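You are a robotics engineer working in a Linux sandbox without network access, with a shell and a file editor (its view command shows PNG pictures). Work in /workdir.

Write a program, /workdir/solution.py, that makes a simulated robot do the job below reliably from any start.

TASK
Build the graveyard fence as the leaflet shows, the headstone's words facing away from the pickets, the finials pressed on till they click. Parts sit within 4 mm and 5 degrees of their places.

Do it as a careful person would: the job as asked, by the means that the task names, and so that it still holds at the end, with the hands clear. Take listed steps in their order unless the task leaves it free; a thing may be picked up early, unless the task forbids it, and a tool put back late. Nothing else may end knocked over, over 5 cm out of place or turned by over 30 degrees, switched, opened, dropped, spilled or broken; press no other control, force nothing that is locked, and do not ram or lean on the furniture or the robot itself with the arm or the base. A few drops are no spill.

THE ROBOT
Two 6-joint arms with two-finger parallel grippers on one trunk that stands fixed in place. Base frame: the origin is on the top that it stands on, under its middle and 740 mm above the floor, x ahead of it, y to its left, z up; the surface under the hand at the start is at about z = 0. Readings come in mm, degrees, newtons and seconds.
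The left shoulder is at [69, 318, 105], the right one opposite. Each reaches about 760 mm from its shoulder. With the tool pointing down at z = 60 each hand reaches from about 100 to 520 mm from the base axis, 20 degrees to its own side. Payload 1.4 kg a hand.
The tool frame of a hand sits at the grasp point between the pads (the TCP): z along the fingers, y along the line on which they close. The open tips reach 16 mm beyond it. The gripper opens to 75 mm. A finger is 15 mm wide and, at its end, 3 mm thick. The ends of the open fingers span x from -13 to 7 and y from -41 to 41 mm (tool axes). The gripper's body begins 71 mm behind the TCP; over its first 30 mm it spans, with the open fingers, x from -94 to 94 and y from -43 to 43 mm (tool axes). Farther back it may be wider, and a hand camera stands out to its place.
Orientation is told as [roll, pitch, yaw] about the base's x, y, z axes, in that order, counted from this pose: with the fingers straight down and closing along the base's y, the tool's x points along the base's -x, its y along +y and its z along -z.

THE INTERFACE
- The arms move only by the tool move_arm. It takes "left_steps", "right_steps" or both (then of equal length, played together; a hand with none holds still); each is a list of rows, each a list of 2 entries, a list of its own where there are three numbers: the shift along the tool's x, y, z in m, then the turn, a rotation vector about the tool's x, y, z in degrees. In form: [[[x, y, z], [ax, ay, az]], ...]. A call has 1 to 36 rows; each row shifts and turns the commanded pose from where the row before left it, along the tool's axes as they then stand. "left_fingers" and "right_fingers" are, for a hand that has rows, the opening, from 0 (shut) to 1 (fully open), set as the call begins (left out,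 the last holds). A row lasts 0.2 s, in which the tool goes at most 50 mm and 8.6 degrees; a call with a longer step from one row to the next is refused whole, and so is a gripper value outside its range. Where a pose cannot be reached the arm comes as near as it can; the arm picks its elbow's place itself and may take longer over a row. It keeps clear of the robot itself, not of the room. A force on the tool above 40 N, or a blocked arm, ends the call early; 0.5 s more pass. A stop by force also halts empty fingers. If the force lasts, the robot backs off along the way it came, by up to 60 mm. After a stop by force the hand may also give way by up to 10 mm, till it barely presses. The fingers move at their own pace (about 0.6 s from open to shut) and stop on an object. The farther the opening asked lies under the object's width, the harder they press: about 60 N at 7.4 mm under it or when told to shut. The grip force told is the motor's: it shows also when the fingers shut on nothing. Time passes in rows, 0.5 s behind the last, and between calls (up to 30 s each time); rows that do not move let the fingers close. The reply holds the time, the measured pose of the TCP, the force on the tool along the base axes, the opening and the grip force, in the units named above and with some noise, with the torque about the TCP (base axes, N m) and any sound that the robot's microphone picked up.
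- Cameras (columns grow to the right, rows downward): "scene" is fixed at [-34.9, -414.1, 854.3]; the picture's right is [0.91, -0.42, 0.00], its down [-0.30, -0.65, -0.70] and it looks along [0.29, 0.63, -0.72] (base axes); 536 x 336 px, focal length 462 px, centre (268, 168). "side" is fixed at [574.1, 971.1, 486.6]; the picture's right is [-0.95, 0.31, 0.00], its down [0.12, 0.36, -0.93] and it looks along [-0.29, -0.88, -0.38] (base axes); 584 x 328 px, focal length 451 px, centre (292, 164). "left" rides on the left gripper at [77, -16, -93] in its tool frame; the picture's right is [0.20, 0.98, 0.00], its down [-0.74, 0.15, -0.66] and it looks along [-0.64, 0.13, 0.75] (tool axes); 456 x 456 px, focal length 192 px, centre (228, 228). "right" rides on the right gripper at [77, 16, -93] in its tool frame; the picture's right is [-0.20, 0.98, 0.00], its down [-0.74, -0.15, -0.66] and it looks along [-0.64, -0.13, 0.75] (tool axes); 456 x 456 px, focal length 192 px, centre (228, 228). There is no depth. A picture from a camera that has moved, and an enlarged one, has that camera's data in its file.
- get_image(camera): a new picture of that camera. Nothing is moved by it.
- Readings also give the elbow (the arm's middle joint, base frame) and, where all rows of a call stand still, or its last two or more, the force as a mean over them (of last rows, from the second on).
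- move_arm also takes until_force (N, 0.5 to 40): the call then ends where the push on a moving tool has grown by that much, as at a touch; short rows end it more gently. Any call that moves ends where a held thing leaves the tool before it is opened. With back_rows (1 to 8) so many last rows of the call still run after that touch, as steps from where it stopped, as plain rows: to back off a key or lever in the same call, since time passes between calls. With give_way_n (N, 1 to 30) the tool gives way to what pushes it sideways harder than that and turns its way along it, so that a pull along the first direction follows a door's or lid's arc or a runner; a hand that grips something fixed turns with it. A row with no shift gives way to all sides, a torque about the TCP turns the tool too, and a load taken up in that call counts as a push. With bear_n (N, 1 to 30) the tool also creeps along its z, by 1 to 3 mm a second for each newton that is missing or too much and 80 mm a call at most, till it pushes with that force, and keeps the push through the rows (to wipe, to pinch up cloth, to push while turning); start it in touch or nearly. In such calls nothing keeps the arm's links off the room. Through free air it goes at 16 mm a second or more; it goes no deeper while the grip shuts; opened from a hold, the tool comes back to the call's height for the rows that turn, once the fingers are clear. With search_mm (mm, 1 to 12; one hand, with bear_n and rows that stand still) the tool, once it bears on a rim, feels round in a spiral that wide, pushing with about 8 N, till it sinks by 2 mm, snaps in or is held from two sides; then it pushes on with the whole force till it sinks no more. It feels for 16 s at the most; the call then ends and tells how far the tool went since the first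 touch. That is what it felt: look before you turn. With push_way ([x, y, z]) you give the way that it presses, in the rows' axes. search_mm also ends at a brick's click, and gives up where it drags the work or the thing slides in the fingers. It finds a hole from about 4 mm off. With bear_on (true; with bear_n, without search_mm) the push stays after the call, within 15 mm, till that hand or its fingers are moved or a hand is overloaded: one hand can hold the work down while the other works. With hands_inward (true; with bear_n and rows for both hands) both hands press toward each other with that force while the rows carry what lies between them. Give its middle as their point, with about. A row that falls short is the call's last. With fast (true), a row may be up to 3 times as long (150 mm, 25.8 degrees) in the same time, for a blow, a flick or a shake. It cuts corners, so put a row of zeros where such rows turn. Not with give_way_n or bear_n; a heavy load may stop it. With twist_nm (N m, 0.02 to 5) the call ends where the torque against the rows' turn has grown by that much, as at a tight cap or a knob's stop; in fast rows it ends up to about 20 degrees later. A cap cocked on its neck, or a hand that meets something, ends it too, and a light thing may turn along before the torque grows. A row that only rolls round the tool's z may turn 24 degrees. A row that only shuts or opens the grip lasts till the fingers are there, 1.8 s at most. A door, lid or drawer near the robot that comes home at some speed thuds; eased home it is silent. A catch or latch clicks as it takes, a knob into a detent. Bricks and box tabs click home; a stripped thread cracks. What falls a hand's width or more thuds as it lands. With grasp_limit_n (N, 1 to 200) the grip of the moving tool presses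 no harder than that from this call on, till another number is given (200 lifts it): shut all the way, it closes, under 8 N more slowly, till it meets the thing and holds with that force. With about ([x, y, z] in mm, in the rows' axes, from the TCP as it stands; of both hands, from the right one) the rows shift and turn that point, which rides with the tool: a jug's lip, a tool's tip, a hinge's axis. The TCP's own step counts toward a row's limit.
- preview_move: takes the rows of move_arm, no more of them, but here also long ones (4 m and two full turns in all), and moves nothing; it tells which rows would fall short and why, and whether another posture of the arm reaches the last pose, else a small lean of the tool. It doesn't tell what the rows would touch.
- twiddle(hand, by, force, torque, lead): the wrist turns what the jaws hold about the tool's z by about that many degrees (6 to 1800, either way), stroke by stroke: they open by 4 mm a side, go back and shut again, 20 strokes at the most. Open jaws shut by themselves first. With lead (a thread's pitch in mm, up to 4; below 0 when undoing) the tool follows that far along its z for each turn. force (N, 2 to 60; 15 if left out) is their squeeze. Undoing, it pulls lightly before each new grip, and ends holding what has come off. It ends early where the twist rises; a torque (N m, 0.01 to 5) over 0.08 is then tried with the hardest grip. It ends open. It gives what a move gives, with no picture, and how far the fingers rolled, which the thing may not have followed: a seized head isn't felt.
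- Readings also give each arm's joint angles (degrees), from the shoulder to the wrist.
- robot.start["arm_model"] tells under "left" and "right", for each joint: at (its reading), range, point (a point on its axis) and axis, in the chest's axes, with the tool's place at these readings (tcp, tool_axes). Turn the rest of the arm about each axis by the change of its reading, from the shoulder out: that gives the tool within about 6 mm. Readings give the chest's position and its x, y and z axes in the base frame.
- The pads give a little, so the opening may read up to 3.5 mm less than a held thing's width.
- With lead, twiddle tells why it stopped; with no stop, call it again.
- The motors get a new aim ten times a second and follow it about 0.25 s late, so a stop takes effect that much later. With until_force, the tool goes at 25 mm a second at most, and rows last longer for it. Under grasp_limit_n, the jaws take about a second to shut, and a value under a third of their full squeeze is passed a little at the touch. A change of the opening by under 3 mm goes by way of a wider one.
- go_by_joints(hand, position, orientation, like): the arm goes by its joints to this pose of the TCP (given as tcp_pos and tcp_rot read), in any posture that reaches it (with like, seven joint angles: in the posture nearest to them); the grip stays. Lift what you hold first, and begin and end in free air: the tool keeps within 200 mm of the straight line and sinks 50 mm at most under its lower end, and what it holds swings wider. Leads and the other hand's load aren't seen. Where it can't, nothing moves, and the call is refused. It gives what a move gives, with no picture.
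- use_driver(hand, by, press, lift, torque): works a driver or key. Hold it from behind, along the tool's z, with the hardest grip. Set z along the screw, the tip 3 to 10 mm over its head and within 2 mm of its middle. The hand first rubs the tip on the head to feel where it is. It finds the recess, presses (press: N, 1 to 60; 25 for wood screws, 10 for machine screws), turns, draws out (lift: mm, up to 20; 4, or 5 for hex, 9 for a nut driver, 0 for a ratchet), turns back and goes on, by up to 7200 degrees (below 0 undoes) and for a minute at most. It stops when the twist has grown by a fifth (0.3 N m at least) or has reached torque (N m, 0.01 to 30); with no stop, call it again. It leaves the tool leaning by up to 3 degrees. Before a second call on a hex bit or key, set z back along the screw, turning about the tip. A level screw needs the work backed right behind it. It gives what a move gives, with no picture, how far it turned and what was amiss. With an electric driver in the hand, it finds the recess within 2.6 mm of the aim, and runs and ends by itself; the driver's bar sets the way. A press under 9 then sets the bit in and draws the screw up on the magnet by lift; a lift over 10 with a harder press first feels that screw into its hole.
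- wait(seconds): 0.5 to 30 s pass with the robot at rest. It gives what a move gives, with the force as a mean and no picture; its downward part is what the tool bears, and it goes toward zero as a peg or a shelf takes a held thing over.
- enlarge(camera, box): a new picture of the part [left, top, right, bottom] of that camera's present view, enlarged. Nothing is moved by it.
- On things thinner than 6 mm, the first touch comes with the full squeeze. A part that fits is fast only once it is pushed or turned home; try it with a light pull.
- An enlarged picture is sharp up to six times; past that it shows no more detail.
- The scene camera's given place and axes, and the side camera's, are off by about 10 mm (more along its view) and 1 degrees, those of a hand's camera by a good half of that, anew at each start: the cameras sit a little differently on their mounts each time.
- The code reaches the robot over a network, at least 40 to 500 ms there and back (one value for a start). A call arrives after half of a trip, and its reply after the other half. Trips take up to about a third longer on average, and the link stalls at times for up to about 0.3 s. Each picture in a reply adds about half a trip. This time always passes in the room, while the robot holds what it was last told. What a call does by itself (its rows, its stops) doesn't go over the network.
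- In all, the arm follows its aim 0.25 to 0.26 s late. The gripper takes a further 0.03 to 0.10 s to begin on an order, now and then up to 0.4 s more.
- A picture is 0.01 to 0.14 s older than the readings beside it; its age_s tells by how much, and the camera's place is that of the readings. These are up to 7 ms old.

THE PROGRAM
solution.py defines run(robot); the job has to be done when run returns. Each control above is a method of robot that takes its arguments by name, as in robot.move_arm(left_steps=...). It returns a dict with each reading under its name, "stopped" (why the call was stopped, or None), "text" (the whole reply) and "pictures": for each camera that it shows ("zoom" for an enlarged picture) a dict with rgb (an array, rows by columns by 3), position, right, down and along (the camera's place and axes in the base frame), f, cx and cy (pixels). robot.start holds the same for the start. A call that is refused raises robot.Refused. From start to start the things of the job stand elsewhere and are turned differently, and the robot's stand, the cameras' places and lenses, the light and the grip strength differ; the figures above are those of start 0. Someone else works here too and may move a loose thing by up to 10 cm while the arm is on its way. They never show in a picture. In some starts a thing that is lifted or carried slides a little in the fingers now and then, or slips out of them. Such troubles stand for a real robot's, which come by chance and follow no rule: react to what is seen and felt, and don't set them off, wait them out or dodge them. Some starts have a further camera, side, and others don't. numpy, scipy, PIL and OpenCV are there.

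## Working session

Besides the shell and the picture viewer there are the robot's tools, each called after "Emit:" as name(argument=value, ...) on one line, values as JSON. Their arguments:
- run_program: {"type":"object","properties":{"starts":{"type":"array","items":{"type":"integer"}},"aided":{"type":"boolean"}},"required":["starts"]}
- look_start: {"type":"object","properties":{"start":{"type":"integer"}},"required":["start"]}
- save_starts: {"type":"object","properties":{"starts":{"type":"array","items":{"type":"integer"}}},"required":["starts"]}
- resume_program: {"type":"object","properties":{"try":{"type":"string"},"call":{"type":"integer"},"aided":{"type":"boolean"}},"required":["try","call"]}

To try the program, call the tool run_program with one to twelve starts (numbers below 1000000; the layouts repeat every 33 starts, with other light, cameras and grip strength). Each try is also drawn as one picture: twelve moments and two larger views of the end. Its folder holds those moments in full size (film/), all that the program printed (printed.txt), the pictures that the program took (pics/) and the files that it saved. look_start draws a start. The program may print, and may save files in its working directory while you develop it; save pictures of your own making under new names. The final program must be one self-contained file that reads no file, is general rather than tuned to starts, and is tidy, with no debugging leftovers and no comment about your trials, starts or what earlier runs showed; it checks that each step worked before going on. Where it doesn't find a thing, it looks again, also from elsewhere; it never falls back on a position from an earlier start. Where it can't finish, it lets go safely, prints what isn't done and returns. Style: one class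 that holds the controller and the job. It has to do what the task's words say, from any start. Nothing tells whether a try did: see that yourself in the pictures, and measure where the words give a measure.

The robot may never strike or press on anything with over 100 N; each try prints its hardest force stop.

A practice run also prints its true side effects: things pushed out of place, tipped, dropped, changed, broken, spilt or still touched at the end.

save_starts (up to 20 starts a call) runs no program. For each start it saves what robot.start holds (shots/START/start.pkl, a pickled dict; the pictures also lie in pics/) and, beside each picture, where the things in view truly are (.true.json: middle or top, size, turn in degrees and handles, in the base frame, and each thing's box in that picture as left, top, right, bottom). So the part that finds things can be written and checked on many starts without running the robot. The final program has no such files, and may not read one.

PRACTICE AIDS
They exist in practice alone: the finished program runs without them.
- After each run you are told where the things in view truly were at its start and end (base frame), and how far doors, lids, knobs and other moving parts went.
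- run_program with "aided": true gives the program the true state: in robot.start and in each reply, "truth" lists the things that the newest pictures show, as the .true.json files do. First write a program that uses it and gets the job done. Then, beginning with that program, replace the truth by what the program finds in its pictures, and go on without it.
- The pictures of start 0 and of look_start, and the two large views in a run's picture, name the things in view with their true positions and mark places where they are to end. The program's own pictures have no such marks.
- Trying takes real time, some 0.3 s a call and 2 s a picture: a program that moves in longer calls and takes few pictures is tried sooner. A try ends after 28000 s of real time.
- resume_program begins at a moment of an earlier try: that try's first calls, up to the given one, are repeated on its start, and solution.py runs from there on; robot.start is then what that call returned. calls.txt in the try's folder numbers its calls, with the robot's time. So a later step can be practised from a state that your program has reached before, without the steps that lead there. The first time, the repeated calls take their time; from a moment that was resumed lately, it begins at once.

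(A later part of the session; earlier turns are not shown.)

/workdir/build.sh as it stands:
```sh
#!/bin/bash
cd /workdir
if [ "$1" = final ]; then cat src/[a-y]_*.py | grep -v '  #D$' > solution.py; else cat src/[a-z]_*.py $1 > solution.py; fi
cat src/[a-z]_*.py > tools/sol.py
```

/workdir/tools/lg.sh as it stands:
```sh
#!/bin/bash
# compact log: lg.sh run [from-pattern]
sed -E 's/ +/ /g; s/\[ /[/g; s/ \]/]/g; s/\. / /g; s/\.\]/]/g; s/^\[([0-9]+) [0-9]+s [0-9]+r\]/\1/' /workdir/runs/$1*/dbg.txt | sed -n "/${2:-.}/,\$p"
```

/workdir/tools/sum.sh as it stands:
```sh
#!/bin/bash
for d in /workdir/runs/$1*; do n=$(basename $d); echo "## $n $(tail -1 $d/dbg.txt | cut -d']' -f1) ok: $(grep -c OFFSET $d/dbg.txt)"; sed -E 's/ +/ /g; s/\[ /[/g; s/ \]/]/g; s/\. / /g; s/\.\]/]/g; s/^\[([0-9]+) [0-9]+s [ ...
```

Emit:
run_program(starts=[124,14,18,20,70007,90009,400013,700016,111,106], aided=true)

```text
start 124: the program ran to its end; ended at 123 s after 60 calls; force stops 0; side effects: none; picture: runs/020_start124/film.png
truly, at the start (base frame, mm): short picket middle [222.0, 353.0, 74.0], turned -90.0 degrees; tall picket middle [278.0, 353.0, 89.0], turned -90.0 degrees; tall picket middle [278.0, 298.0, 89.0], turned -81.0 degrees; short picket middle [222.0, 297.0, 74.0], turned -90.0 degrees; fence cross rail middle [326.0, 124.0, 6.0], turned -90.0 degrees; small headstone middle [330.0, -85.0, 44.0], turned -90.0 degrees; finial middle [385.0, 255.0, 24.0], turned 9.0 degrees; finial middle [180.0, -67.0, 24.0], turned -120.0 degrees; finial middle [57.0, 75.0, 24.0], turned 102.0 degrees; finial middle [157.0, 63.0, 24.0], turned -51.0 degrees; bat head middle [312.0, -223.0, 25.0], turned -150.0 degrees; right bat wing middle [234.0,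 -277.0, 8.0], turned 180.0 degrees; fence leaflet middle [579.0, 180.0, 133.0], turned -85.0 degrees; bat body middle [257.0, -435.0, 42.0], turned 180.0 degrees; bat leaflet middle [614.0, -435.0, 133.0], turned -90.0 degrees
truly, at the end (base frame, mm): short picket middle [222.0, 353.0, 74.0], turned -90.0 degrees; tall picket middle [278.0, 353.0, 89.0], turned -90.0 degrees; tall picket middle [278.0, 298.0, 89.0], turned -81.0 degrees; short picket middle [222.0, 297.0, 74.0], turned -90.0 degrees; fence cross rail middle [326.0, 124.0, 6.0], turned -90.0 degrees; small headstone middle [330.0, -85.0, 44.0], turned -90.0 degrees; finial middle [385.0, 255.0, 24.0], turned 9.0 degrees; finial middle [180.0, -67.0, 24.0], turned -120.0 degrees; finial middle [57.0, 75.0, 24.0], turned 102.0 degrees; finial middle [157.0, 63.0, 24.0], turned -51.0 degrees; bat body middle [257.0, -435.0, 42.0], turned 180.0 degrees; bat leaflet middle [614.0, -435.0, 133.0], turned -90.0 degrees

start 14: the program ran to its end; ended at 124 s after 64 calls; force stops 0; side effects: none; picture: runs/020_start14/film.png
truly, at the start (base frame, mm): short picket middle [222.0, 553.0, 74.0], turned -90.0 degrees; tall picket middle [278.0, 553.0, 89.0], turned -90.0 degrees; tall picket middle [278.0, 497.0, 89.0], turned -90.0 degrees; short picket middle [222.0, 497.0, 74.0], turned -90.0 degrees; fence cross rail middle [343.0, 345.0, 6.0], turned 79.0 degrees; small headstone middle [330.0, 115.0, 44.0], turned -90.0 degrees; finial middle [71.0, 101.0, 24.0], turned 39.0 degrees; finial middle [177.0, 450.0, 24.0], turned 91.0 degrees; finial middle [185.0, 145.0, 24.0], turned 178.0 degrees; finial middle [179.0, 45.0, 24.0], turned 124.0 degrees; bat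 body middle [257.0, -235.0, 42.0], turned -180.0 degrees; fence leaflet middle [540.0, 415.0, 133.0], turned -96.0 degrees; bat leaflet middle [614.0, -235.0, 133.0], turned -90.0 degrees; right bat wing middle [234.0, -76.0, 8.0], turned 180.0 degrees; bat head middle [312.0, -23.0, 25.0], turned -150.0 degrees
truly, at the end (base frame, mm): short picket middle [222.0, 553.0, 74.0], turned -90.0 degrees; tall picket middle [278.0, 553.0, 89.0], turned -90.0 degrees; tall picket middle [278.0, 497.0, 89.0], turned -90.0 degrees; short picket middle [222.0, 497.0, 74.0], turned -90.0 degrees; fence cross rail middle [343.0, 345.0, 6.0], turned 79.0 degrees; small headstone middle [330.0, 115.0, 44.0], turned -90.0 degrees; finial middle [71.0, 101.0, 24.0], turned 39.0 degrees; finial middle [177.0, 450.0, 24.0], turned 91.0 degrees; finial middle [185.0, 145.0, 24.0], turned 178.0 degrees; finial middle [179.0, 45.0, 24.0], turned 124.0 degrees

start 18: the program ran to its end; ended at 104 s after 48 calls; force stops 0; side effects: none; picture: runs/020_start18/film.png
truly, at the start (base frame, mm): short picket middle [222.0, 553.0, 74.0], turned -90.0 degrees; tall picket middle [278.0, 553.0, 89.0], turned -90.0 degrees; tall picket middle [278.0, 497.0, 89.0], turned -90.0 degrees; short picket middle [222.0, 497.0, 74.0], turned -90.0 degrees; fence cross rail middle [357.0, 343.0, 6.0], turned 102.0 degrees; small headstone middle [330.0, 115.0, 44.0], turned -90.0 degrees; finial middle [172.0, 175.0, 24.0], turned 5.0 degrees; finial middle [150.0, 233.0, 24.0], turned 3.0 degrees; finial middle [79.0, 126.0, 24.0], turned -65.0 degrees; finial middle [140.0, 424.0, 24.0], turned 86.0 degrees; fence leaflet middle [534.0, 388.0, 133.0],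 turned -91.0 degrees; bat body middle [257.0, -235.0, 42.0], turned -180.0 degrees; bat leaflet middle [614.0, -235.0, 133.0], turned -90.0 degrees; right bat wing middle [234.0, -76.0, 8.0], turned 180.0 degrees; bat head middle [312.0, -23.0, 25.0], turned -150.0 degrees
truly, at the end (base frame, mm): short picket middle [222.0, 553.0, 74.0], turned -90.0 degrees; tall picket middle [278.0, 553.0, 89.0], turned -90.0 degrees; tall picket middle [278.0, 497.0, 89.0], turned -90.0 degrees; short picket middle [222.0, 497.0, 74.0], turned -90.0 degrees; fence cross rail middle [357.0, 343.0, 6.0], turned 102.0 degrees; small headstone middle [330.0, 115.0, 44.0], turned -90.0 degrees; finial middle [172.0, 175.0, 24.0], turned 5.0 degrees; finial middle [150.0, 233.0, 24.0], turned 3.0 degrees; finial middle [79.0, 126.0, 24.0], turned -65.0 degrees; finial middle [140.0, 424.0, 24.0], turned 86.0 degrees

start 20: the program ran to its end; ended at 146 s after 66 calls; force stops 0; side effects: none; picture: runs/020_start20/film.png
truly, at the start (base frame, mm): short picket middle [222.0, 553.0, 74.0], turned -90.0 degrees; tall picket middle [278.0, 553.0, 89.0], turned -90.0 degrees; tall picket middle [278.0, 497.0, 89.0], turned -90.0 degrees; short picket middle [222.0, 497.0, 74.0], turned -90.0 degrees; fence cross rail middle [400.0, 345.0, 6.0], turned 52.0 degrees; small headstone middle [330.0, 115.0, 44.0], turned -90.0 degrees; finial middle [460.0, 170.0, 24.0], turned 151.0 degrees; finial middle [161.0, 265.0, 24.0], turned -60.0 degrees; finial middle [157.0, 31.0, 24.0], turned -20.0 degrees; finial middle [36.0, 115.0, 24.0], turned -52.0 degrees; bat body middle [257.0, -235.0, 42.0], turned -180.0 degrees; bat leaflet middle [614.0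, -235.0, 133.0], turned -90.0 degrees; fence leaflet middle [625.0, 333.0, 133.0], turned -89.0 degrees; right bat wing middle [234.0, -76.0, 8.0], turned 180.0 degrees; bat head middle [312.0, -23.0, 25.0], turned -150.0 degrees
truly, at the end (base frame, mm): short picket middle [222.0, 553.0, 74.0], turned -90.0 degrees; tall picket middle [278.0, 553.0, 89.0], turned -90.0 degrees; tall picket middle [278.0, 497.0, 89.0], turned -90.0 degrees; short picket middle [222.0, 497.0, 74.0], turned -90.0 degrees; fence cross rail middle [400.0, 345.0, 6.0], turned 52.0 degrees; small headstone middle [330.0, 115.0, 44.0], turned -90.0 degrees; finial middle [460.0, 170.0, 24.0], turned 151.0 degrees; finial middle [161.0, 265.0, 24.0], turned -60.0 degrees; finial middle [157.0, 31.0, 24.0], turned -20.0 degrees; finial middle [36.0, 115.0, 24.0], turned -52.0 degrees

start 70007: the program ran to its end; ended at 130 s after 70 calls; force stops 0; side effects: none; picture: runs/020_start70007/film.png
truly, at the start (base frame, mm): short picket middle [222.0, 553.0, 74.0], turned -90.0 degrees; tall picket middle [278.0, 553.0, 89.0], turned -90.0 degrees; tall picket middle [278.0, 497.0, 89.0], turned -90.0 degrees; short picket middle [222.0, 497.0, 74.0], turned -90.0 degrees; fence cross rail middle [343.0, 345.0, 6.0], turned 79.0 degrees; small headstone middle [330.0, 115.0, 44.0], turned -90.0 degrees; finial middle [71.0, 101.0, 24.0], turned 39.0 degrees; finial middle [177.0, 450.0, 24.0], turned 91.0 degrees; finial middle [185.0, 145.0, 24.0], turned 178.0 degrees; finial middle [179.0, 45.0, 24.0], turned 124.0 degrees; bat body middle [257.0, -235.0, 42.0], turned -180.0 degrees; fence leaflet middle [540.0, 415.0, 133.0], turned -96.0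 degrees; bat leaflet middle [614.0, -235.0, 133.0], turned -90.0 degrees; right bat wing middle [234.0, -76.0, 8.0], turned 180.0 degrees; bat head middle [312.0, -23.0, 25.0], turned -150.0 degrees
truly, at the end (base frame, mm): short picket middle [222.0, 553.0, 74.0], turned -90.0 degrees; tall picket middle [278.0, 553.0, 89.0], turned -90.0 degrees; tall picket middle [278.0, 497.0, 89.0], turned -90.0 degrees; short picket middle [222.0, 497.0, 74.0], turned -90.0 degrees; fence cross rail middle [343.0, 345.0, 6.0], turned 79.0 degrees; small headstone middle [330.0, 115.0, 44.0], turned -90.0 degrees; finial middle [71.0, 101.0, 24.0], turned 39.0 degrees; finial middle [177.0, 450.0, 24.0], turned 91.0 degrees; finial middle [185.0, 145.0, 24.0], turned 178.0 degrees; finial middle [179.0, 45.0, 24.0], turned 124.0 degrees

start 90009: the program ran to its end; ended at 86 s after 50 calls; force stops 0; side effects: none; picture: runs/020_start90009/film.png
truly, at the start (base frame, mm): short picket middle [222.0, 553.0, 74.0], turned -90.0 degrees; tall picket middle [278.0, 553.0, 89.0], turned -90.0 degrees; tall picket middle [278.0, 497.0, 89.0], turned -90.0 degrees; short picket middle [222.0, 497.0, 74.0], turned -90.0 degrees; fence cross rail middle [357.0, 343.0, 6.0], turned 102.0 degrees; small headstone middle [330.0, 115.0, 44.0], turned -90.0 degrees; finial middle [172.0, 175.0, 24.0], turned 5.0 degrees; finial middle [150.0, 233.0, 24.0], turned 3.0 degrees; finial middle [79.0, 126.0, 24.0], turned -65.0 degrees; finial middle [140.0, 424.0, 24.0], turned 86.0 degrees; fence leaflet middle [534.0, 388.0, 133.0], turned -91.0 degrees; bat body middle [257.0, -235.0, 42.0], turned -180.0 degrees; bat leaflet middle [614.0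, -235.0, 133.0], turned -90.0 degrees; right bat wing middle [234.0, -76.0, 8.0], turned 180.0 degrees; bat head middle [312.0, -23.0, 25.0], turned -150.0 degrees
truly, at the end (base frame, mm): short picket middle [222.0, 553.0, 74.0], turned -90.0 degrees; tall picket middle [278.0, 553.0, 89.0], turned -90.0 degrees; tall picket middle [278.0, 497.0, 89.0], turned -90.0 degrees; short picket middle [222.0, 497.0, 74.0], turned -90.0 degrees; fence cross rail middle [357.0, 343.0, 6.0], turned 102.0 degrees; small headstone middle [330.0, 115.0, 44.0], turned -90.0 degrees; finial middle [172.0, 175.0, 24.0], turned 5.0 degrees; finial middle [150.0, 233.0, 24.0], turned 3.0 degrees; finial middle [79.0, 126.0, 24.0], turned -65.0 degrees; finial middle [140.0, 424.0, 24.0], turned 86.0 degrees

start 400013: the program ran to its end; ended at 127 s after 70 calls; force stops 0; side effects: none; picture: runs/020_start400013/film.png
truly, at the start (base frame, mm): short picket middle [222.0, 553.0, 74.0], turned -90.0 degrees; tall picket middle [278.0, 553.0, 89.0], turned -90.0 degrees; tall picket middle [278.0, 497.0, 89.0], turned -90.0 degrees; short picket middle [222.0, 497.0, 74.0], turned -90.0 degrees; fence cross rail middle [400.0, 345.0, 6.0], turned 52.0 degrees; small headstone middle [330.0, 115.0, 44.0], turned -90.0 degrees; finial middle [460.0, 170.0, 24.0], turned 151.0 degrees; finial middle [161.0, 265.0, 24.0], turned -60.0 degrees; finial middle [157.0, 31.0, 24.0], turned -20.0 degrees; finial middle [36.0, 115.0, 24.0], turned -52.0 degrees; bat body middle [257.0, -235.0, 42.0], turned -180.0 degrees; bat leaflet middle [614.0, -235.0, 133.0], turned -90.0 degrees; fence leaflet middle [625.0, 333.0, 133.0], turned -89.0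 degrees; right bat wing middle [234.0, -76.0, 8.0], turned 180.0 degrees
truly, at the end (base frame, mm): short picket middle [222.0, 553.0, 74.0], turned -90.0 degrees; tall picket middle [278.0, 553.0, 89.0], turned -90.0 degrees; tall picket middle [278.0, 497.0, 89.0], turned -90.0 degrees; short picket middle [222.0, 497.0, 74.0], turned -90.0 degrees; fence cross rail middle [400.0, 345.0, 6.0], turned 52.0 degrees; small headstone middle [330.0, 115.0, 44.0], turned -90.0 degrees; finial middle [460.0, 170.0, 24.0], turned 151.0 degrees; finial middle [161.0, 265.0, 24.0], turned -60.0 degrees; finial middle [157.0, 31.0, 24.0], turned -20.0 degrees; finial middle [36.0, 115.0, 24.0], turned -52.0 degrees

start 700016: the program ran to its end; ended at 83 s after 47 calls; force stops 0; side effects: none; picture: runs/020_start700016/film.png
truly, at the start (base frame, mm): short picket middle [222.0, 553.0, 74.0], turned -90.0 degrees; tall picket middle [278.0, 553.0, 89.0], turned -90.0 degrees; tall picket middle [278.0, 497.0, 89.0], turned -90.0 degrees; short picket middle [222.0, 497.0, 74.0], turned -90.0 degrees; fence cross rail middle [400.0, 345.0, 6.0], turned 52.0 degrees; small headstone middle [330.0, 115.0, 44.0], turned -90.0 degrees; finial middle [460.0, 170.0, 24.0], turned 151.0 degrees; finial middle [161.0, 265.0, 24.0], turned -60.0 degrees; finial middle [157.0, 31.0, 24.0], turned -20.0 degrees; finial middle [36.0, 115.0, 24.0], turned -52.0 degrees; bat body middle [257.0, -235.0, 42.0], turned -180.0 degrees; bat leaflet middle [614.0, -235.0, 133.0], turned -90.0 degrees; fence leaflet middle [625.0, 333.0, 133.0], turned -89.0 degrees; right bat wing middle [234.0, -76.0, 8.0], turned 180.0 degrees; bat head middle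 [312.0, -23.0, 25.0], turned -150.0 degrees
truly, at the end (base frame, mm): short picket middle [222.0, 553.0, 74.0], turned -90.0 degrees; tall picket middle [278.0, 553.0, 89.0], turned -90.0 degrees; tall picket middle [278.0, 497.0, 89.0], turned -90.0 degrees; short picket middle [222.0, 497.0, 74.0], turned -90.0 degrees; fence cross rail middle [400.0, 345.0, 6.0], turned 52.0 degrees; small headstone middle [330.0, 115.0, 44.0], turned -90.0 degrees; finial middle [460.0, 170.0, 24.0], turned 151.0 degrees; finial middle [161.0, 265.0, 24.0], turned -60.0 degrees; finial middle [157.0, 31.0, 24.0], turned -20.0 degrees; finial middle [36.0, 115.0, 24.0], turned -52.0 degrees

start 111: the program ran to its end; ended at 102 s after 46 calls; force stops 0; side effects: none; picture: runs/020_start111/film.png
truly, at the start (base frame, mm): short picket middle [222.0, 353.0, 74.0], turned -90.0 degrees; tall picket middle [278.0, 353.0, 89.0], turned -90.0 degrees; tall picket middle [278.0, 297.0, 89.0], turned -81.0 degrees; short picket middle [222.0, 297.0, 74.0], turned -90.0 degrees; fence cross rail middle [397.0, 318.0, 6.0], turned 62.0 degrees; small headstone middle [330.0, -85.0, 44.0], turned -90.0 degrees; finial middle [138.0, -52.0, 24.0], turned 100.0 degrees; finial middle [131.0, 139.0, 24.0], turned -84.0 degrees; finial middle [350.0, 169.0, 24.0], turned 179.0 degrees; finial middle [434.0, -70.0, 24.0], turned -39.0 degrees; bat head middle [312.0, -223.0, 25.0], turned -150.0 degrees; right bat wing middle [234.0, -277.0, 8.0], turned 180.0 degrees; bat body middle [257.0, -435.0, 42.0], turned 180.0 degrees; fence leaflet middle [606.0, 149.0, 133.0], turned -84.0 degrees; bat leaflet middle [614.0, -435.0, 133.0], turned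 -90.0 degrees
truly, at the end (base frame, mm): short picket middle [222.0, 353.0, 74.0], turned -90.0 degrees; tall picket middle [278.0, 353.0, 89.0], turned -90.0 degrees; tall picket middle [278.0, 297.0, 89.0], turned -81.0 degrees; short picket middle [222.0, 297.0, 74.0], turned -90.0 degrees; fence cross rail middle [397.0, 318.0, 6.0], turned 62.0 degrees; small headstone middle [330.0, -85.0, 44.0], turned -90.0 degrees; finial middle [138.0, -52.0, 24.0], turned 100.0 degrees; finial middle [131.0, 139.0, 24.0], turned -84.0 degrees; finial middle [350.0, 169.0, 24.0], turned 179.0 degrees; finial middle [434.0, -70.0, 24.0], turned -39.0 degrees; bat body middle [257.0, -435.0, 42.0], turned 180.0 degrees

start 106: the program ran to its end; ended at 90 s after 45 calls; force stops 0; side effects: none; picture: runs/020_start106/film.png
truly, at the start (base frame, mm): short picket middle [222.0, 353.0, 74.0], turned -90.0 degrees; tall picket middle [278.0, 353.0, 89.0], turned -90.0 degrees; tall picket middle [279.0, 297.0, 89.0], turned -80.0 degrees; short picket middle [222.0, 297.0, 74.0], turned -90.0 degrees; fence cross rail middle [376.0, 172.0, 6.0], turned 75.0 degrees; small headstone middle [330.0, -85.0, 44.0], turned -90.0 degrees; finial middle [221.0, -54.0, 24.0], turned -69.0 degrees; finial middle [36.0, 95.0, 24.0], turned -156.0 degrees; finial middle [75.0, -33.0, 24.0], turned 91.0 degrees; finial middle [85.0, 97.0, 24.0], turned 166.0 degrees; bat head middle [312.0, -223.0, 25.0], turned -150.0 degrees; right bat wing middle [234.0, -277.0, 8.0], turned 180.0 degrees; bat body middle [257.0, -435.0, 42.0], turned 180.0 degrees; bat leaflet middle [614.0, -435.0, 133.0], turned -90.0 degrees; fence leaflet middle [623.0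, 83.0, 133.0], turned -90.0 degrees
truly, at the end (base frame, mm): short picket middle [222.0, 353.0, 74.0], turned -90.0 degrees; tall picket middle [278.0, 353.0, 89.0], turned -90.0 degrees; tall picket middle [279.0, 297.0, 89.0], turned -80.0 degrees; short picket middle [222.0, 297.0, 74.0], turned -90.0 degrees; fence cross rail middle [376.0, 172.0, 6.0], turned 75.0 degrees; small headstone middle [330.0, -85.0, 44.0], turned -90.0 degrees; finial middle [221.0, -54.0, 24.0], turned -69.0 degrees; finial middle [36.0, 95.0, 24.0], turned -156.0 degrees; finial middle [75.0, -33.0, 24.0], turned 91.0 degrees; finial middle [85.0, 97.0, 24.0], turned 166.0 degrees
```

```bash
cd /workdir; for d in runs/020*; do n=$(basename $d); echo "## $n"; tools/lg.sh $n | grep -E "WIDE|MISHAP|SURVEY|!!" | sed -E "s/'(base|block|holder|stone)': \[[^]]*\],? ?//g; s/, 0, 0, 0, -?[0-9]+\]/]/g; s/'finial .': //g" | cut -c1-260; done
```

```text
## 020_start106
32 SURVEY {'rail': [121, 52], 'leaflet 0': [361, -43, 7, -1, 1, -1], [-35, -175], [-181, -153], [-220, -24], [-172, -23], }
## 020_start111
34 SURVEY {'rail': [141, 198], 'leaflet 0': [344, 21, 7, -1, 1, 5], [-118, -172], [179, -190], [-125, 19], [94, 50], }
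## 020_start124
48 SURVEY {'rail': [70, 4], 'leaflet 0': [309, 72, 12, 1, 1, 6], 'leaflet 1': [344, -536, 11, 1, 0, 0], [-76, -188], [-199, -46], [-99, -57], [129, 136], }
## 020_start14
15 WIDE left [0.57, 0.65] 474.0
49 SURVEY {'rail': [87, 25], 'leaflet 0': [274, 103, 9, 1, 1, -5], 'leaflet 1': [345, -537, 12, 1, 0, 0], [-77, -276], [-79, 130], [-71, -176], [-185, -219], }
## 020_start18
15 WIDE left [0.64, 0.94] 484.0
35 SURVEY {'rail': [101, 23], 'leaflet 0': [273, 75, 5, 1, 0, -1], 'leaflet 1': [359, -557, -5, 0, 0, 0], [-107, -87], [-85, -146], [-177, -195], [-117, 105], }
## 020_start20
53 SURVEY {'rail': [145, 25], 'leaflet 0': [344, -537, 8, 0, 0, 0], 'leaflet 1': [357, 17, 4, 0, 2, 1], [-99, -290], [-221, -205], [-95, -56], [204, -150], }
## 020_start400013
58 SURVEY {'rail': [145, 25], 'leaflet 0': [360, 22, 5, 1, 0, 2], 'leaflet 1': [355, -547, -2, 0, 0, 0], [-96, -55], [-99, -289], [205, -150], [-221, -205], }
## 020_start700016
35 SURVEY {'rail': [145, 25], 'leaflet 0': [367, -568, -4, 0, 0, -1], 'leaflet 1': [367, 16, 3, 0, 1, 1], [-99, -290], [-96, -55], [-221, -205], [205, -150], }
## 020_start70007
18 WIDE left [0.57, 0.96] 414.0
55 SURVEY {'rail': [87, 25], 'leaflet 0': [350, -537, 6, 0, 0, 0], 'leaflet 1': [277, 100, 6, 2, 1, -4], [-77, -276], [-71, -176], [-79, 130], [-185, -219], }
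## 020_start90009
37 SURVEY {'rail': [101, 23], 'leaflet 0': [273, 74, 6, 1, 0, -1], [-85, -145], [-107, -87], [-177, -195], [-117, 105], }
```

```bash
cd /workdir && tools/lg.sh 020_start14 | grep -E "look|WIDE|found" | sed -n 3,42p | cut -c1-200
```

```text
4 found base scene 0.71 [256.1 303.1 22] [-0 -0 100]
4 found block scene 0.77 [267.8 508 16.8] [-0.1 0 100]
4 found filled-holder scene 0.71 [344.4 96.4 41] [-0 -0 100]
5 found rail scene 0.79 [359 327.1 6] [-0.1 0.1 100]
5 found leaflet 0 scene 0.89 [548.4 401.1 140.7] [0.7 -1.2 100]
5 found leaflet 1 scene 0.88 [613.9 -238.9 145.9] [-0.4 -0.6 100]
6 look [3] ['side'] base:0.76/278 block:0.90/137 filled-holder:0.89/84 rail:0.79/178
7 look [4] ['scene'] base:0.92/527 block:0.89/215 rail:0.89/286
8 found tall 0 scene 0.85 [293.4 536.5 88.5] [-0.3 0 100]
9 found tall 1 scene 0.81 [293.4 480.3 88.5] [-0.3 0 100]
10 found short 0 scene 0.81 [237.4 536.4 73.4] [-0.3 0 100]
11 found short 1 scene 0.72 [237.2 480.3 73.4] [-0.3 0.1 100]
15 look [5] ['left'] base:0.49/332 filled-holder:0.75/135 rail:1.00/183
15 look [6] ['left'] base:0.53/336 filled-holder:0.93/138 rail:0.94/184
15 WIDE left [0.57, 0.65] 474.0
18 look [7] ['left'] base:0.76/209 block:0.99/99 rail:0.99/190 short1:0.94/36 tall0:0.98/43 tall1:0.90/49
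21 look [8] ['left'] base:0.85/422 block:1.00/60 filled-holder:0.23/47 rail:0.98/218 short1:0.86/22
24 look [9] ['left'] base:0.98/391 filled-holder:0.90/124 rail:0.97/115
28 look [10] ['scene'] base:0.93/223 block:0.97/76 filled-holder:0.95/62 rail:0.96/113 short0:1.00/19 short1:0.91/23 tall0:1.00/29 tall1:0.97/32
29 look [11] ['side'] base:0.91/224 block:0.97/110 filled-holder:0.92/84 rail:0.99/123 short0:1.00/21 short1:0.96/28 tall0:0.91/35 tall1:0.95/42
30 look [12] ['scene'] base:1.00/56 filled-holder:0.98/149
31 found finial 0 scene 0.76 [193.8 27.3 24] [-0 0 100]
32 look [13] ['scene'] filled-holder:0.98/88
33 look [14] ['scene'] base:0.96/503 block:0.99/107 filled-holder:0.99/201 finial0:0.85/13 rail:1.00/214 short0:0.96/46 short1:0.88/60 tall1:0.93/72
34 look [15] ['scene'] base:0.94/322 filled-holder:0.96/227 rail:1.00/222 tall0:1.00/16 tall1:0.95/40
35 look [16] ['scene'] base:0.97/423 block:0.99/154 rail:0.99/145 short0:0.95/43 short1:0.88/60 tall0:0.97/72 tall1:0.92/71
36 found finial 1 scene 0.72 [191.8 433.3 24] [0 -0.1 100]
37 look [17] ['scene'] base:0.96/254 block:0.99/150 finial1:0.93/46 rail:1.00/222 short0:1.00/41 short1:0.92/60 tall0:0.95/77 tall1:0.95/73
38 look [18] ['side'] filled-holder:1.00/17 finial0:0.97/87
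39 look [19] ['side'] filled-holder:0.93/91
40 look [20] ['side'] base:0.94/484 filled-holder:0.92/248 finial0:0.95/73 finial1:1.00/12 rail:1.00/75 short0:1.00/10 short1:1.00/43 tall1:0.92/63
41 found finial 2 side 0.8 [199.6 127.5 24] [0.1 -0 100]
42 look [21] ['side'] base:0.98/127 filled-holder:0.89/266 rail:1.00/117 short1:1.00/26 tall0:0.74/23 tall1:0.91/57
43 look [22] ['side'] base:0.95/402 block:0.99/179 finial1:1.00/85 rail:1.00/110 short0:0.86/43 short1:0.98/50 tall0:0.91/68 tall1:0.92/63
44 look [23] ['side'] base:1.00/21 block:0.98/65 rail:0.99/190 tall0:0.92/63 tall1:0.93/69
48 look [24] ['left'] base:0.92/315 block:0.92/63 filled-holder:0.90/159 finial0:0.98/57 finial1:0.89/19 finial2:0.96/48 rail:0.97/34 short0:1.00/28 short1:1.00/28 tall0:1.00/59 tall1:1.00/61
49 found finial 3 left 0.76 [85.5 84.5 24.1] [0 0 100]
55 look [25] ['right'] base:0.88/314 block:0.92/37 finial0:0.96/47 finial1:1.00/29 finial2:0.88/59 finial3:0.46/63 holder:0.93/95 rail:0.99/148 short0:0.83/18 short1:0.94/16 stone:0.37/103 tall1:0.90/
58 look [26] ['right'] base:0.94/385 block:0.87/47 finial1:0.83/12 finial2:0.97/74 holder:0.97/97 rail:0.99/137 short0:1.00/25 short1:1.00/32 stone:0.97/32 tall0:1.00/41 tall1:1.00/43
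61 look [27] ['right'] base:0.89/385 block:0.74/23 finial1:1.00/27 finial2:0.94/89 holder:0.91/212 rail:0.99/157 stone:0.96/114 tall0:0.95/22 tall1:1.00/28
```

```bash
cd /workdir && ./build.sh && sed -i 's/MISHAP|RELOCATE/MISHAP|WIDE|RELOCATE/' tools/sum.sh
```

```text
(no output)
```

Emit:
run_program(starts=[150,152,156,159,160,161,162,163,164])

```text
start 150: the program ran to its end; ended at 870 s after 589 calls; force stops 0; side effects: none; picture: runs/021_start150/film.png
truly, at the start (base frame, mm): short picket middle [222.0, 553.0, 74.0], turned -90.0 degrees; tall picket middle [278.0, 553.0, 89.0], turned -90.0 degrees; tall picket middle [278.0, 497.0, 89.0], turned -90.0 degrees; short picket middle [222.0, 497.0, 74.0], turned -90.0 degrees; fence cross rail middle [357.0, 343.0, 6.0], turned 102.0 degrees; small headstone middle [330.0, 115.0, 44.0], turned -90.0 degrees; finial middle [172.0, 175.0, 24.0], turned 5.0 degrees; finial middle [150.0, 233.0, 24.0], turned 3.0 degrees; finial middle [79.0, 126.0, 24.0], turned -65.0 degrees; finial middle [140.0, 424.0, 24.0], turned 86.0 degrees; fence leaflet middle [534.0, 388.0, 133.0], turned -91.0 degrees; bat body middle [257.0, -235.0, 42.0], turned -180.0 degrees; bat leaflet middle [614.0, -235.0, 133.0], turned -90.0 degrees; right bat wing middle [234.0, -76.0, 8.0], turned 180.0 degrees; bat head middle [312.0, -23.0, 25.0], turned -150.0 degrees
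truly, at the end (base frame, mm): short picket middle [256.0, 230.0, 80.0], turned -141.0 degrees; tall picket middle [256.0, 290.0, 95.0], turned -125.0 degrees; tall picket middle [256.0, 350.0, 95.0], turned -107.0 degrees; short picket middle [256.0, 410.0, 80.0], turned -120.0 degrees; fence cross rail middle [256.0, 321.0, 116.0], turned -89.0 degrees; small headstone middle [216.0, 320.0, 50.0], turned -90.0 degrees; finial middle [256.0, 230.0, 157.0], turned -23.0 degrees; finial middle [256.0, 290.0, 187.0], turned -11.0 degrees; finial middle [256.0, 410.0, 157.0], turned 12.0 degrees; finial middle [256.0, 350.0, 187.0], turned -3.0 degrees
Setback: stone does not go in
The fence is built.

start 152: the program ran to its end; ended at 2220 s after 1269 calls; force stops 0; side effects: none; picture: runs/021_start152/film.png
truly, at the start (base frame, mm): short picket middle [222.0, 553.0, 74.0], turned -90.0 degrees; tall picket middle [278.0, 553.0, 89.0], turned -90.0 degrees; tall picket middle [278.0, 497.0, 89.0], turned -90.0 degrees; short picket middle [222.0, 497.0, 74.0], turned -90.0 degrees; fence cross rail middle [400.0, 345.0, 6.0], turned 52.0 degrees; small headstone middle [330.0, 115.0, 44.0], turned -90.0 degrees; finial middle [460.0, 170.0, 24.0], turned 151.0 degrees; finial middle [161.0, 265.0, 24.0], turned -60.0 degrees; finial middle [157.0, 31.0, 24.0], turned -20.0 degrees; finial middle [36.0, 115.0, 24.0], turned -52.0 degrees; bat body middle [257.0, -235.0, 42.0], turned -180.0 degrees; bat leaflet middle [614.0, -235.0, 133.0], turned -90.0 degrees; fence leaflet middle [625.0, 333.0, 133.0], turned -89.0 degrees; right bat wing middle [234.0, -76.0, 8.0], turned 180.0 degrees; bat head middle [312.0, -23.0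, 25.0], turned -150.0 degrees
truly, at the end (base frame, mm): short picket middle [256.0, 230.0, 80.0], turned -143.0 degrees; tall picket middle [256.0, 290.0, 95.0], turned -167.0 degrees; tall picket middle [256.0, 350.0, 95.0], turned -152.0 degrees; short picket middle [256.0, 410.0, 80.0], turned -131.0 degrees; fence cross rail middle [102.0, 486.0, 6.0], turned 103.0 degrees; small headstone middle [216.0, 320.0, 50.0], turned -90.0 degrees; finial middle [460.0, 170.0, 24.0], turned 151.0 degrees; finial middle [203.0, 127.0, 24.0], turned -137.0 degrees; finial middle [157.0, 31.0, 24.0], turned -20.0 degrees; finial middle [36.0, 115.0, 24.0], turned -52.0 degrees
Setback: there is no way to set rail down
Setback: stone is not where it was
Setback: there is no way to set rail down
Not done: rail, finial 0, finial 1, finial 2, finial 3

start 156: the program ran to its end; ended at 784 s after 484 calls; force stops 0; side effects: none; picture: runs/021_start156/film.png
truly, at the start (base frame, mm): short picket middle [222.0, 353.0, 74.0], turned -90.0 degrees; tall picket middle [278.0, 353.0, 89.0], turned -90.0 degrees; tall picket middle [278.0, 297.0, 89.0], turned -81.0 degrees; short picket middle [222.0, 297.0, 74.0], turned -90.0 degrees; fence cross rail middle [429.0, 122.0, 6.0], turned -106.0 degrees; small headstone middle [330.0, -85.0, 44.0], turned -90.0 degrees; finial middle [306.0, 147.0, 24.0], turned -95.0 degrees; finial middle [402.0, -149.0, 24.0], turned 30.0 degrees; finial middle [153.0, -23.0, 24.0], turned -179.0 degrees; finial middle [461.0, -46.0, 24.0], turned -12.0 degrees; bat head middle [312.0, -223.0, 25.0], turned -150.0 degrees; right bat wing middle [234.0, -277.0, 8.0], turned 180.0 degrees; bat body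 middle [257.0, -435.0, 42.0], turned 180.0 degrees; bat leaflet middle [614.0, -435.0, 133.0], turned -90.0 degrees; fence leaflet middle [612.0, 96.0, 133.0], turned -94.0 degrees
truly, at the end (base frame, mm): short picket middle [256.0, 210.0, 80.0], turned -167.0 degrees; tall picket middle [256.0, 150.0, 95.0], turned -153.0 degrees; tall picket middle [256.0, 90.0, 95.0], turned -135.0 degrees; short picket middle [256.0, 30.0, 80.0], turned -175.0 degrees; fence cross rail middle [256.0, 119.0, 116.0], turned -91.0 degrees; small headstone middle [216.0, 120.0, 50.0], turned -90.0 degrees; finial middle [256.0, 150.0, 187.0], turned -83.0 degrees; finial middle [256.0, 210.0, 157.0], turned 76.0 degrees; finial middle [256.0, 30.0, 157.0], turned -175.0 degrees; finial middle [256.0, 90.0, 187.0], turned -74.0 degrees; bat body middle [257.0, -435.0, 42.0], turned 180.0 degrees
The fence is built.

start 159: the program ran to its end; ended at 673 s after 454 calls; force stops 0; side effects: none; picture: runs/021_start159/film.png
truly, at the start (base frame, mm): short picket middle [222.0, 453.0, 74.0], turned -90.0 degrees; tall picket middle [278.0, 453.0, 89.0], turned -90.0 degrees; tall picket middle [278.0, 397.0, 89.0], turned -90.0 degrees; short picket middle [222.0, 397.0, 74.0], turned -90.0 degrees; fence cross rail middle [353.0, 410.0, 6.0], turned -88.0 degrees; small headstone middle [330.0, 15.0, 44.0], turned -90.0 degrees; finial middle [156.0, 187.0, 24.0], turned 61.0 degrees; finial middle [123.0, 26.0, 24.0], turned -115.0 degrees; finial middle [326.0, 250.0, 24.0], turned 49.0 degrees; finial middle [394.0, -76.0, 24.0], turned 102.0 degrees; bat body middle [257.0, -335.0, 42.0], turned -180.0 degrees; bat leaflet middle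 [614.0, -335.0, 133.0], turned -90.0 degrees; bat head middle [312.0, -123.0, 25.0], turned -150.0 degrees; right bat wing middle [234.0, -176.0, 8.0], turned 180.0 degrees
truly, at the end (base frame, mm): short picket middle [256.0, 310.0, 80.0], turned -174.0 degrees; tall picket middle [256.0, 250.0, 95.0], turned -153.0 degrees; tall picket middle [256.0, 190.0, 95.0], turned -136.0 degrees; short picket middle [256.0, 130.0, 80.0], turned 174.0 degrees; fence cross rail middle [256.0, 220.0, 116.0], turned 89.0 degrees; small headstone middle [216.0, 220.0, 50.0], turned -90.0 degrees; finial middle [256.0, 190.0, 187.0], turned -2.0 degrees; finial middle [256.0, 130.0, 157.0], turned -91.0 degrees; finial middle [256.0, 250.0, 187.0], turned 126.0 degrees; finial middle [256.0, 310.0, 157.0], turned 147.0 degrees
Setback: rail is not where it was
The fence is built.

start 160: the program ran to its end; ended at 892 s after 495 calls; force stops 0; side effects: none; picture: runs/021_start160/film.png
truly, at the start (base frame, mm): short picket middle [222.0, 353.0, 74.0], turned -90.0 degrees; tall picket middle [278.0, 353.0, 89.0], turned -90.0 degrees; tall picket middle [279.0, 298.0, 89.0], turned -79.0 degrees; short picket middle [222.0, 297.0, 74.0], turned -90.0 degrees; fence cross rail middle [412.0, 33.0, 6.0], turned -97.0 degrees; small headstone middle [330.0, -85.0, 44.0], turned -90.0 degrees; finial middle [128.0, 183.0, 24.0], turned -57.0 degrees; finial middle [80.0, 145.0, 24.0], turned -165.0 degrees; finial middle [175.0, 81.0, 24.0], turned 61.0 degrees; finial middle [189.0, -127.0, 24.0], turned 130.0 degrees; bat head middle [312.0, -223.0, 25.0], turned -150.0 degrees; right bat wing middle [234.0, -277.0, 8.0], turned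 180.0 degrees; bat body middle [257.0, -435.0, 42.0], turned 180.0 degrees; fence leaflet middle [578.0, 146.0, 133.0], turned -95.0 degrees; bat leaflet middle [614.0, -435.0, 133.0], turned -90.0 degrees
truly, at the end (base frame, mm): short picket middle [256.0, 210.0, 80.0], turned -157.0 degrees; tall picket middle [256.0, 150.0, 95.0], turned -135.0 degrees; tall picket middle [256.0, 90.0, 95.0], turned -137.0 degrees; short picket middle [256.0, 30.0, 80.0], turned -146.0 degrees; fence cross rail middle [257.0, 119.0, 116.0], turned -90.0 degrees; small headstone middle [216.0, 120.0, 50.0], turned -89.0 degrees; finial middle [256.0, 210.0, 157.0], turned -74.0 degrees; finial middle [256.0, 150.0, 187.0], turned -92.0 degrees; finial middle [256.0, 90.0, 187.0], turned 2.0 degrees; finial middle [256.0, 30.0, 157.0], turned 144.0 degrees; bat body middle [257.0, -435.0, 42.0], turned 180.0 degrees
The fence is built.

start 161: the program ran to its end; ended at 882 s after 452 calls; force stops 0; side effects: none; picture: runs/021_start161/film.png
truly, at the start (base frame, mm): short picket middle [222.0, 453.0, 74.0], turned -90.0 degrees; tall picket middle [278.0, 453.0, 89.0], turned -90.0 degrees; tall picket middle [278.0, 397.0, 89.0], turned -90.0 degrees; short picket middle [222.0, 397.0, 74.0], turned -90.0 degrees; fence cross rail middle [325.0, 237.0, 6.0], turned -88.0 degrees; small headstone middle [330.0, 15.0, 44.0], turned -90.0 degrees; finial middle [413.0, 66.0, 24.0], turned -175.0 degrees; finial middle [401.0, 298.0, 24.0], turned 28.0 degrees; finial middle [146.0, 170.0, 24.0], turned -136.0 degrees; finial middle [168.0, 72.0, 24.0], turned 92.0 degrees; bat body middle [257.0, -335.0, 42.0], turned -180.0 degrees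; bat leaflet middle [614.0, -335.0, 133.0], turned -90.0 degrees; bat head middle [312.0, -123.0, 25.0], turned -150.0 degrees; right bat wing middle [234.0, -176.0, 8.0], turned 180.0 degrees
truly, at the end (base frame, mm): short picket middle [256.0, 310.0, 80.0], turned -120.0 degrees; tall picket middle [256.0, 250.0, 95.0], turned -117.0 degrees; tall picket middle [256.0, 190.0, 95.0], turned -153.0 degrees; short picket middle [256.0, 130.0, 80.0], turned 149.0 degrees; fence cross rail middle [256.0, 220.0, 116.0], turned -90.0 degrees; small headstone middle [216.0, 220.0, 50.0], turned -90.0 degrees; finial middle [256.0, 250.0, 187.0], turned -133.0 degrees; finial middle [256.0, 190.0, 187.0], turned 44.0 degrees; finial middle [256.0, 130.0, 157.0], turned -145.0 degrees; finial middle [256.0, 310.0, 157.0], turned -175.0 degrees
The fence is built.

start 162: the program ran to its end; ended at 636 s after 457 calls; force stops 0; side effects: none; picture: runs/021_start162/film.png
truly, at the start (base frame, mm): short picket middle [222.0, 403.0, 74.0], turned -90.0 degrees; tall picket middle [278.0, 403.0, 89.0], turned -90.0 degrees; tall picket middle [278.0, 347.0, 89.0], turned -90.0 degrees; short picket middle [222.0, 347.0, 74.0], turned -90.0 degrees; fence cross rail middle [330.0, 170.0, 6.0], turned -90.0 degrees; small headstone middle [330.0, -35.0, 44.0], turned -90.0 degrees; finial middle [436.0, -4.0, 24.0], turned 87.0 degrees; finial middle [174.0, 10.0, 24.0], turned 131.0 degrees; finial middle [385.0, 195.0, 24.0], turned -165.0 degrees; finial middle [114.0, 33.0, 24.0], turned -113.0 degrees; bat head middle [312.0, -173.0, 25.0], turned -150.0 degrees; bat body middle [257.0, -385.0, 42.0], turned -180.0 degrees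; right bat wing middle [234.0, -226.0, 8.0], turned 180.0 degrees; bat leaflet middle [614.0, -385.0, 133.0], turned -90.0 degrees
truly, at the end (base frame, mm): short picket middle [256.0, 260.0, 80.0], turned -149.0 degrees; tall picket middle [256.0, 200.0, 95.0], turned -148.0 degrees; tall picket middle [256.0, 140.0, 95.0], turned -147.0 degrees; short picket middle [256.0, 80.0, 80.0], turned -132.0 degrees; fence cross rail middle [256.0, 169.0, 116.0], turned -90.0 degrees; small headstone middle [216.0, 170.0, 50.0], turned -90.0 degrees; finial middle [256.0, 140.0, 187.0], turned 93.0 degrees; finial middle [256.0, 80.0, 157.0], turned 179.0 degrees; finial middle [256.0, 200.0, 187.0], turned 107.0 degrees; finial middle [256.0, 260.0, 157.0], turned -53.0 degrees; bat body middle [257.0, -385.0, 42.0], turned -180.0 degrees
Setback: stopped in row 6 (left hand): the held thing left the tool; the commanded pose is now the measured one
The fence is built.

start 163: the program ran to its end; ended at 854 s after 507 calls; force stops 0; side effects: none; picture: runs/021_start163/film.png
truly, at the start (base frame, mm): short picket middle [222.0, 453.0, 74.0], turned -90.0 degrees; tall picket middle [278.0, 453.0, 89.0], turned -90.0 degrees; tall picket middle [278.0, 397.0, 89.0], turned -90.0 degrees; short picket middle [222.0, 397.0, 74.0], turned -90.0 degrees; fence cross rail middle [339.0, 230.0, 6.0], turned -99.0 degrees; small headstone middle [330.0, 15.0, 44.0], turned -90.0 degrees; finial middle [423.0, 118.0, 24.0], turned 83.0 degrees; finial middle [427.0, -15.0, 24.0], turned 37.0 degrees; finial middle [24.0, 169.0, 24.0], turned 52.0 degrees; finial middle [90.0, 155.0, 24.0], turned -101.0 degrees; bat body middle [257.0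, -335.0, 42.0], turned -180.0 degrees; bat leaflet middle [614.0, -335.0, 133.0], turned -90.0 degrees; bat head middle [312.0, -123.0, 25.0], turned -150.0 degrees; right bat wing middle [234.0, -176.0, 8.0], turned 180.0 degrees
truly, at the end (base frame, mm): short picket middle [256.0, 310.0, 80.0], turned -148.0 degrees; tall picket middle [256.0, 250.0, 95.0], turned -140.0 degrees; tall picket middle [256.0, 190.0, 95.0], turned -134.0 degrees; short picket middle [256.0, 130.0, 80.0], turned -154.0 degrees; fence cross rail middle [256.0, 220.0, 116.0], turned -90.0 degrees; small headstone middle [216.0, 220.0, 50.0], turned -89.0 degrees; finial middle [256.0, 250.0, 187.0], turned 55.0 degrees; finial middle [256.0, 130.0, 157.0], turned 50.0 degrees; finial middle [256.0, 310.0, 157.0], turned -158.0 degrees; finial middle [256.0, 190.0, 187.0], turned -71.0 degrees; bat body middle [257.0, -335.0, 42.0], turned -180.0 degrees
The fence is built.

start 164: the program ran to its end; ended at 786 s after 447 calls; force stops 0; side effects: none; picture: runs/021_start164/film.png
truly, at the start (base frame, mm): short picket middle [222.0, 353.0, 74.0], turned -90.0 degrees; tall picket middle [278.0, 353.0, 89.0], turned -90.0 degrees; tall picket middle [278.0, 297.0, 89.0], turned -82.0 degrees; short picket middle [222.0, 297.0, 74.0], turned -90.0 degrees; fence cross rail middle [382.0, 270.0, 6.0], turned 113.0 degrees; small headstone middle [330.0, -85.0, 44.0], turned -90.0 degrees; finial middle [78.0, 145.0, 24.0], turned 48.0 degrees; finial middle [139.0, 69.0, 24.0], turned 64.0 degrees; finial middle [174.0, -118.0, 24.0], turned 147.0 degrees; finial middle [413.0, -53.0, 24.0], turned -28.0 degrees; bat head middle [312.0, -223.0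, 25.0], turned -150.0 degrees; right bat wing middle [234.0, -277.0, 8.0], turned 180.0 degrees; fence leaflet middle [608.0, 216.0, 133.0], turned -83.0 degrees; bat body middle [257.0, -435.0, 42.0], turned 180.0 degrees; bat leaflet middle [614.0, -435.0, 133.0], turned -90.0 degrees
truly, at the end (base frame, mm): short picket middle [256.0, 210.0, 80.0], turned -163.0 degrees; tall picket middle [256.0, 150.0, 95.0], turned -152.0 degrees; tall picket middle [256.0, 90.0, 95.0], turned -138.0 degrees; short picket middle [256.0, 30.0, 80.0], turned -166.0 degrees; fence cross rail middle [257.0, 119.0, 116.0], turned 90.0 degrees; small headstone middle [216.0, 120.0, 50.0], turned -91.0 degrees; finial middle [256.0, 90.0, 187.0], turned 2.0 degrees; finial middle [256.0, 150.0, 187.0], turned 78.0 degrees; finial middle [256.0, 30.0, 157.0], turned 175.0 degrees; finial middle [256.0, 210.0, 157.0], turned 0.0 degrees; bat body middle [257.0, -435.0, 42.0], turned 180.0 degrees
The fence is built.
```

```bash
cd /workdir; tools/sum.sh 021 150 8; tools/lg.sh 021_start152 "===== rail" | grep -v "look \[" | head -30 | cut -c1-250; tools/lg.sh 021_start152 | grep foresee
```

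```text
## 021_start150 [589 870s 1165r ok: 50
39 RELOCATE finial 3 left 13 [220 140 0 0 0 -77.9]
160 MISHAP stone does not go in 12.9 [214.4 343 109.3]
589 END []
## 021_start152 [1269 2219s 2812r ok: 377
13 WIDE left [0.54, 0.93] 203.0
37 RELOCATE finial 2 left 10 [180 140 0 -0 -0 -108.1]
69 RELOCATE rail left -54 [100 500 0 0 0 7.6]
85 MISHAP there is no way to set rail down 31.0 [375.3 358.8 58.9]
87 MISHAP there is no way to set rail down 31.0 [375.2 359.4 90.6]
88 MISHAP there is no way to set rail down 31.0 [376.8 359.9 93]
121 MISHAP stone is not where it was 40.0 [310.8 127.9 120.3]
366 RELOCATE rail left -61 [360 340 0 0 0 -25.6]
## 021_start156 [484 784s 988r ok: 50
13 WIDE left [0.57, 0.86] 526.0
31 RELOCATE finial 3 left 20 [380 180 0 0 0 6.1]
302 WIDE left [0.69, 0.69] 100.0
324 WIDE left [0.62, 0.62] 237.0
484 END []
## 021_start159 [454 673s 873r ok: 51
13 WIDE left [0.71, 0.8] 378.0
260 MISHAP rail is not where it was 57.5 [386.4 454.3 28]
454 END []
## 021_start160 [495 892s 1121r ok: 50
14 WIDE left [0.32, 0.84] 563.0
37 RELOCATE finial 3 left 9 [80 80 0 0 0 -14.7]
495 END []
## 021_start161 [452 882s 1059r ok: 50
264 WIDE left [0.71, 0.78] 99.0
452 END []
## 021_start162 [457 636s 877r ok: 53
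249 !! {'stopped': 'stopped in row 6 (left hand): the held thing left the tool; the commanded pose is now the measured one', 'stopped in row 6 (left h
249 MISHAP stopped in row 6 (left hand): the held thing left the tool; the commanded pose is now the measured one 0.0 [332.6 162 64]
457 END []
## 021_start163 [507 854s 1068r ok: 50
32 RELOCATE finial 1 right -6 [140 120 0 -0 -0 -93.4]
78 RELOCATE finial 2 left 15 [100 60 0 -0 -0 -167.9]
332 WIDE left [0.57, 0.58] 102.0
507 END []
## 021_start164 [447 785s 976r ok: 50
447 END []
366 ===== rail
366 OFFSET rail [136.8 -110.3 11.9] False
366 OFFSET stone [0.5 0 0.5] False
366 OFFSET tall 0 [0.3 -0 0.1] False
366 OFFSET tall 1 [0.4 0.1 0.1] False
366 OFFSET short 0 [0.7 -0.2 0.1] False
366 OFFSET short 1 [0.4 0.2 0.1] False
366 OFFSET rail [136.8 -110.3 11.9] False
366 OFFSET finial 0 [369.3 -133.2 0] False
366 OFFSET finial 1 [222 -132.6 0.1] False
366 OFFSET finial 2 [229.8 -162.9 0.1] False
366 OFFSET finial 3 [237.2 -163 0.2] False
366 RELOCATE rail left -61 [360 340 0 0 0 -25.6]
366 plans rail [(15, np.float64(2.0)), (14, np.float64(0.4)), (13, np.float64(5.0)), (12, np.float64(5.2))]
366 travel [-25.1 20 93 71 88.7 52.4] 2
377 settle 4.9 [-80 -14 29 -41 -31 -46] [6 -55 59 -35 25 30]
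379 settle 2.6 [-50 -19 15 -20 -18 -32] [-19 -65 67 -45 16 14]
381 settle 2.2 [-37 -5 -18 6 -12 -29] [-38 -67 58 -42 10 -1]
381 grasp rail [339.9 419.8 0.1 0.2 0.1 168.3] err [2.1 -0.4 1 -0.2 -0 0.1] [-24.8 23 101.8 59.1 89 52.7]
388 inhand [-2 -0 -1 0.2 -0.1 0.1] 31.0
388 travel [-10.6 20.9 94.9 68.2 88.8 53.1] 2
391 line 24.0 [0.5 0.2 46.7 -0.1 0.6 -0] inhand [-2 0 -1 0.2 0 0.1]
395 settle 0.9 [-4 -7 -17 18 -15 -1] [-40 -71 49 -33 2 -1]
398 line 1.5 [0.7 0.6 5.6 -0.4 -0.1 -0.3] inhand [-2 0 -0.9 0.2 -0 0.1]
400 lower -2 [-1 -0.3 3 -0.5 0.3 -0.1] [0.5, 0.1, -0.9] 31.0
406 OFFSET rail [126.9 -110.2 25.8] False
406 OFFSET stone [0.5 0 0.5] False
406 OFFSET tall 0 [0.3 0 0.1] False
406 OFFSET tall 1 [0.4 0.1 0.1] False
406 OFFSET short 0 [0.7 -0.1 0.1] False
37 foresee finial 0 17.9
37 foresee finial 1 18.2
37 foresee finial 2 -inf
69 foresee finial 3 18.1
69 foresee rail -inf
```

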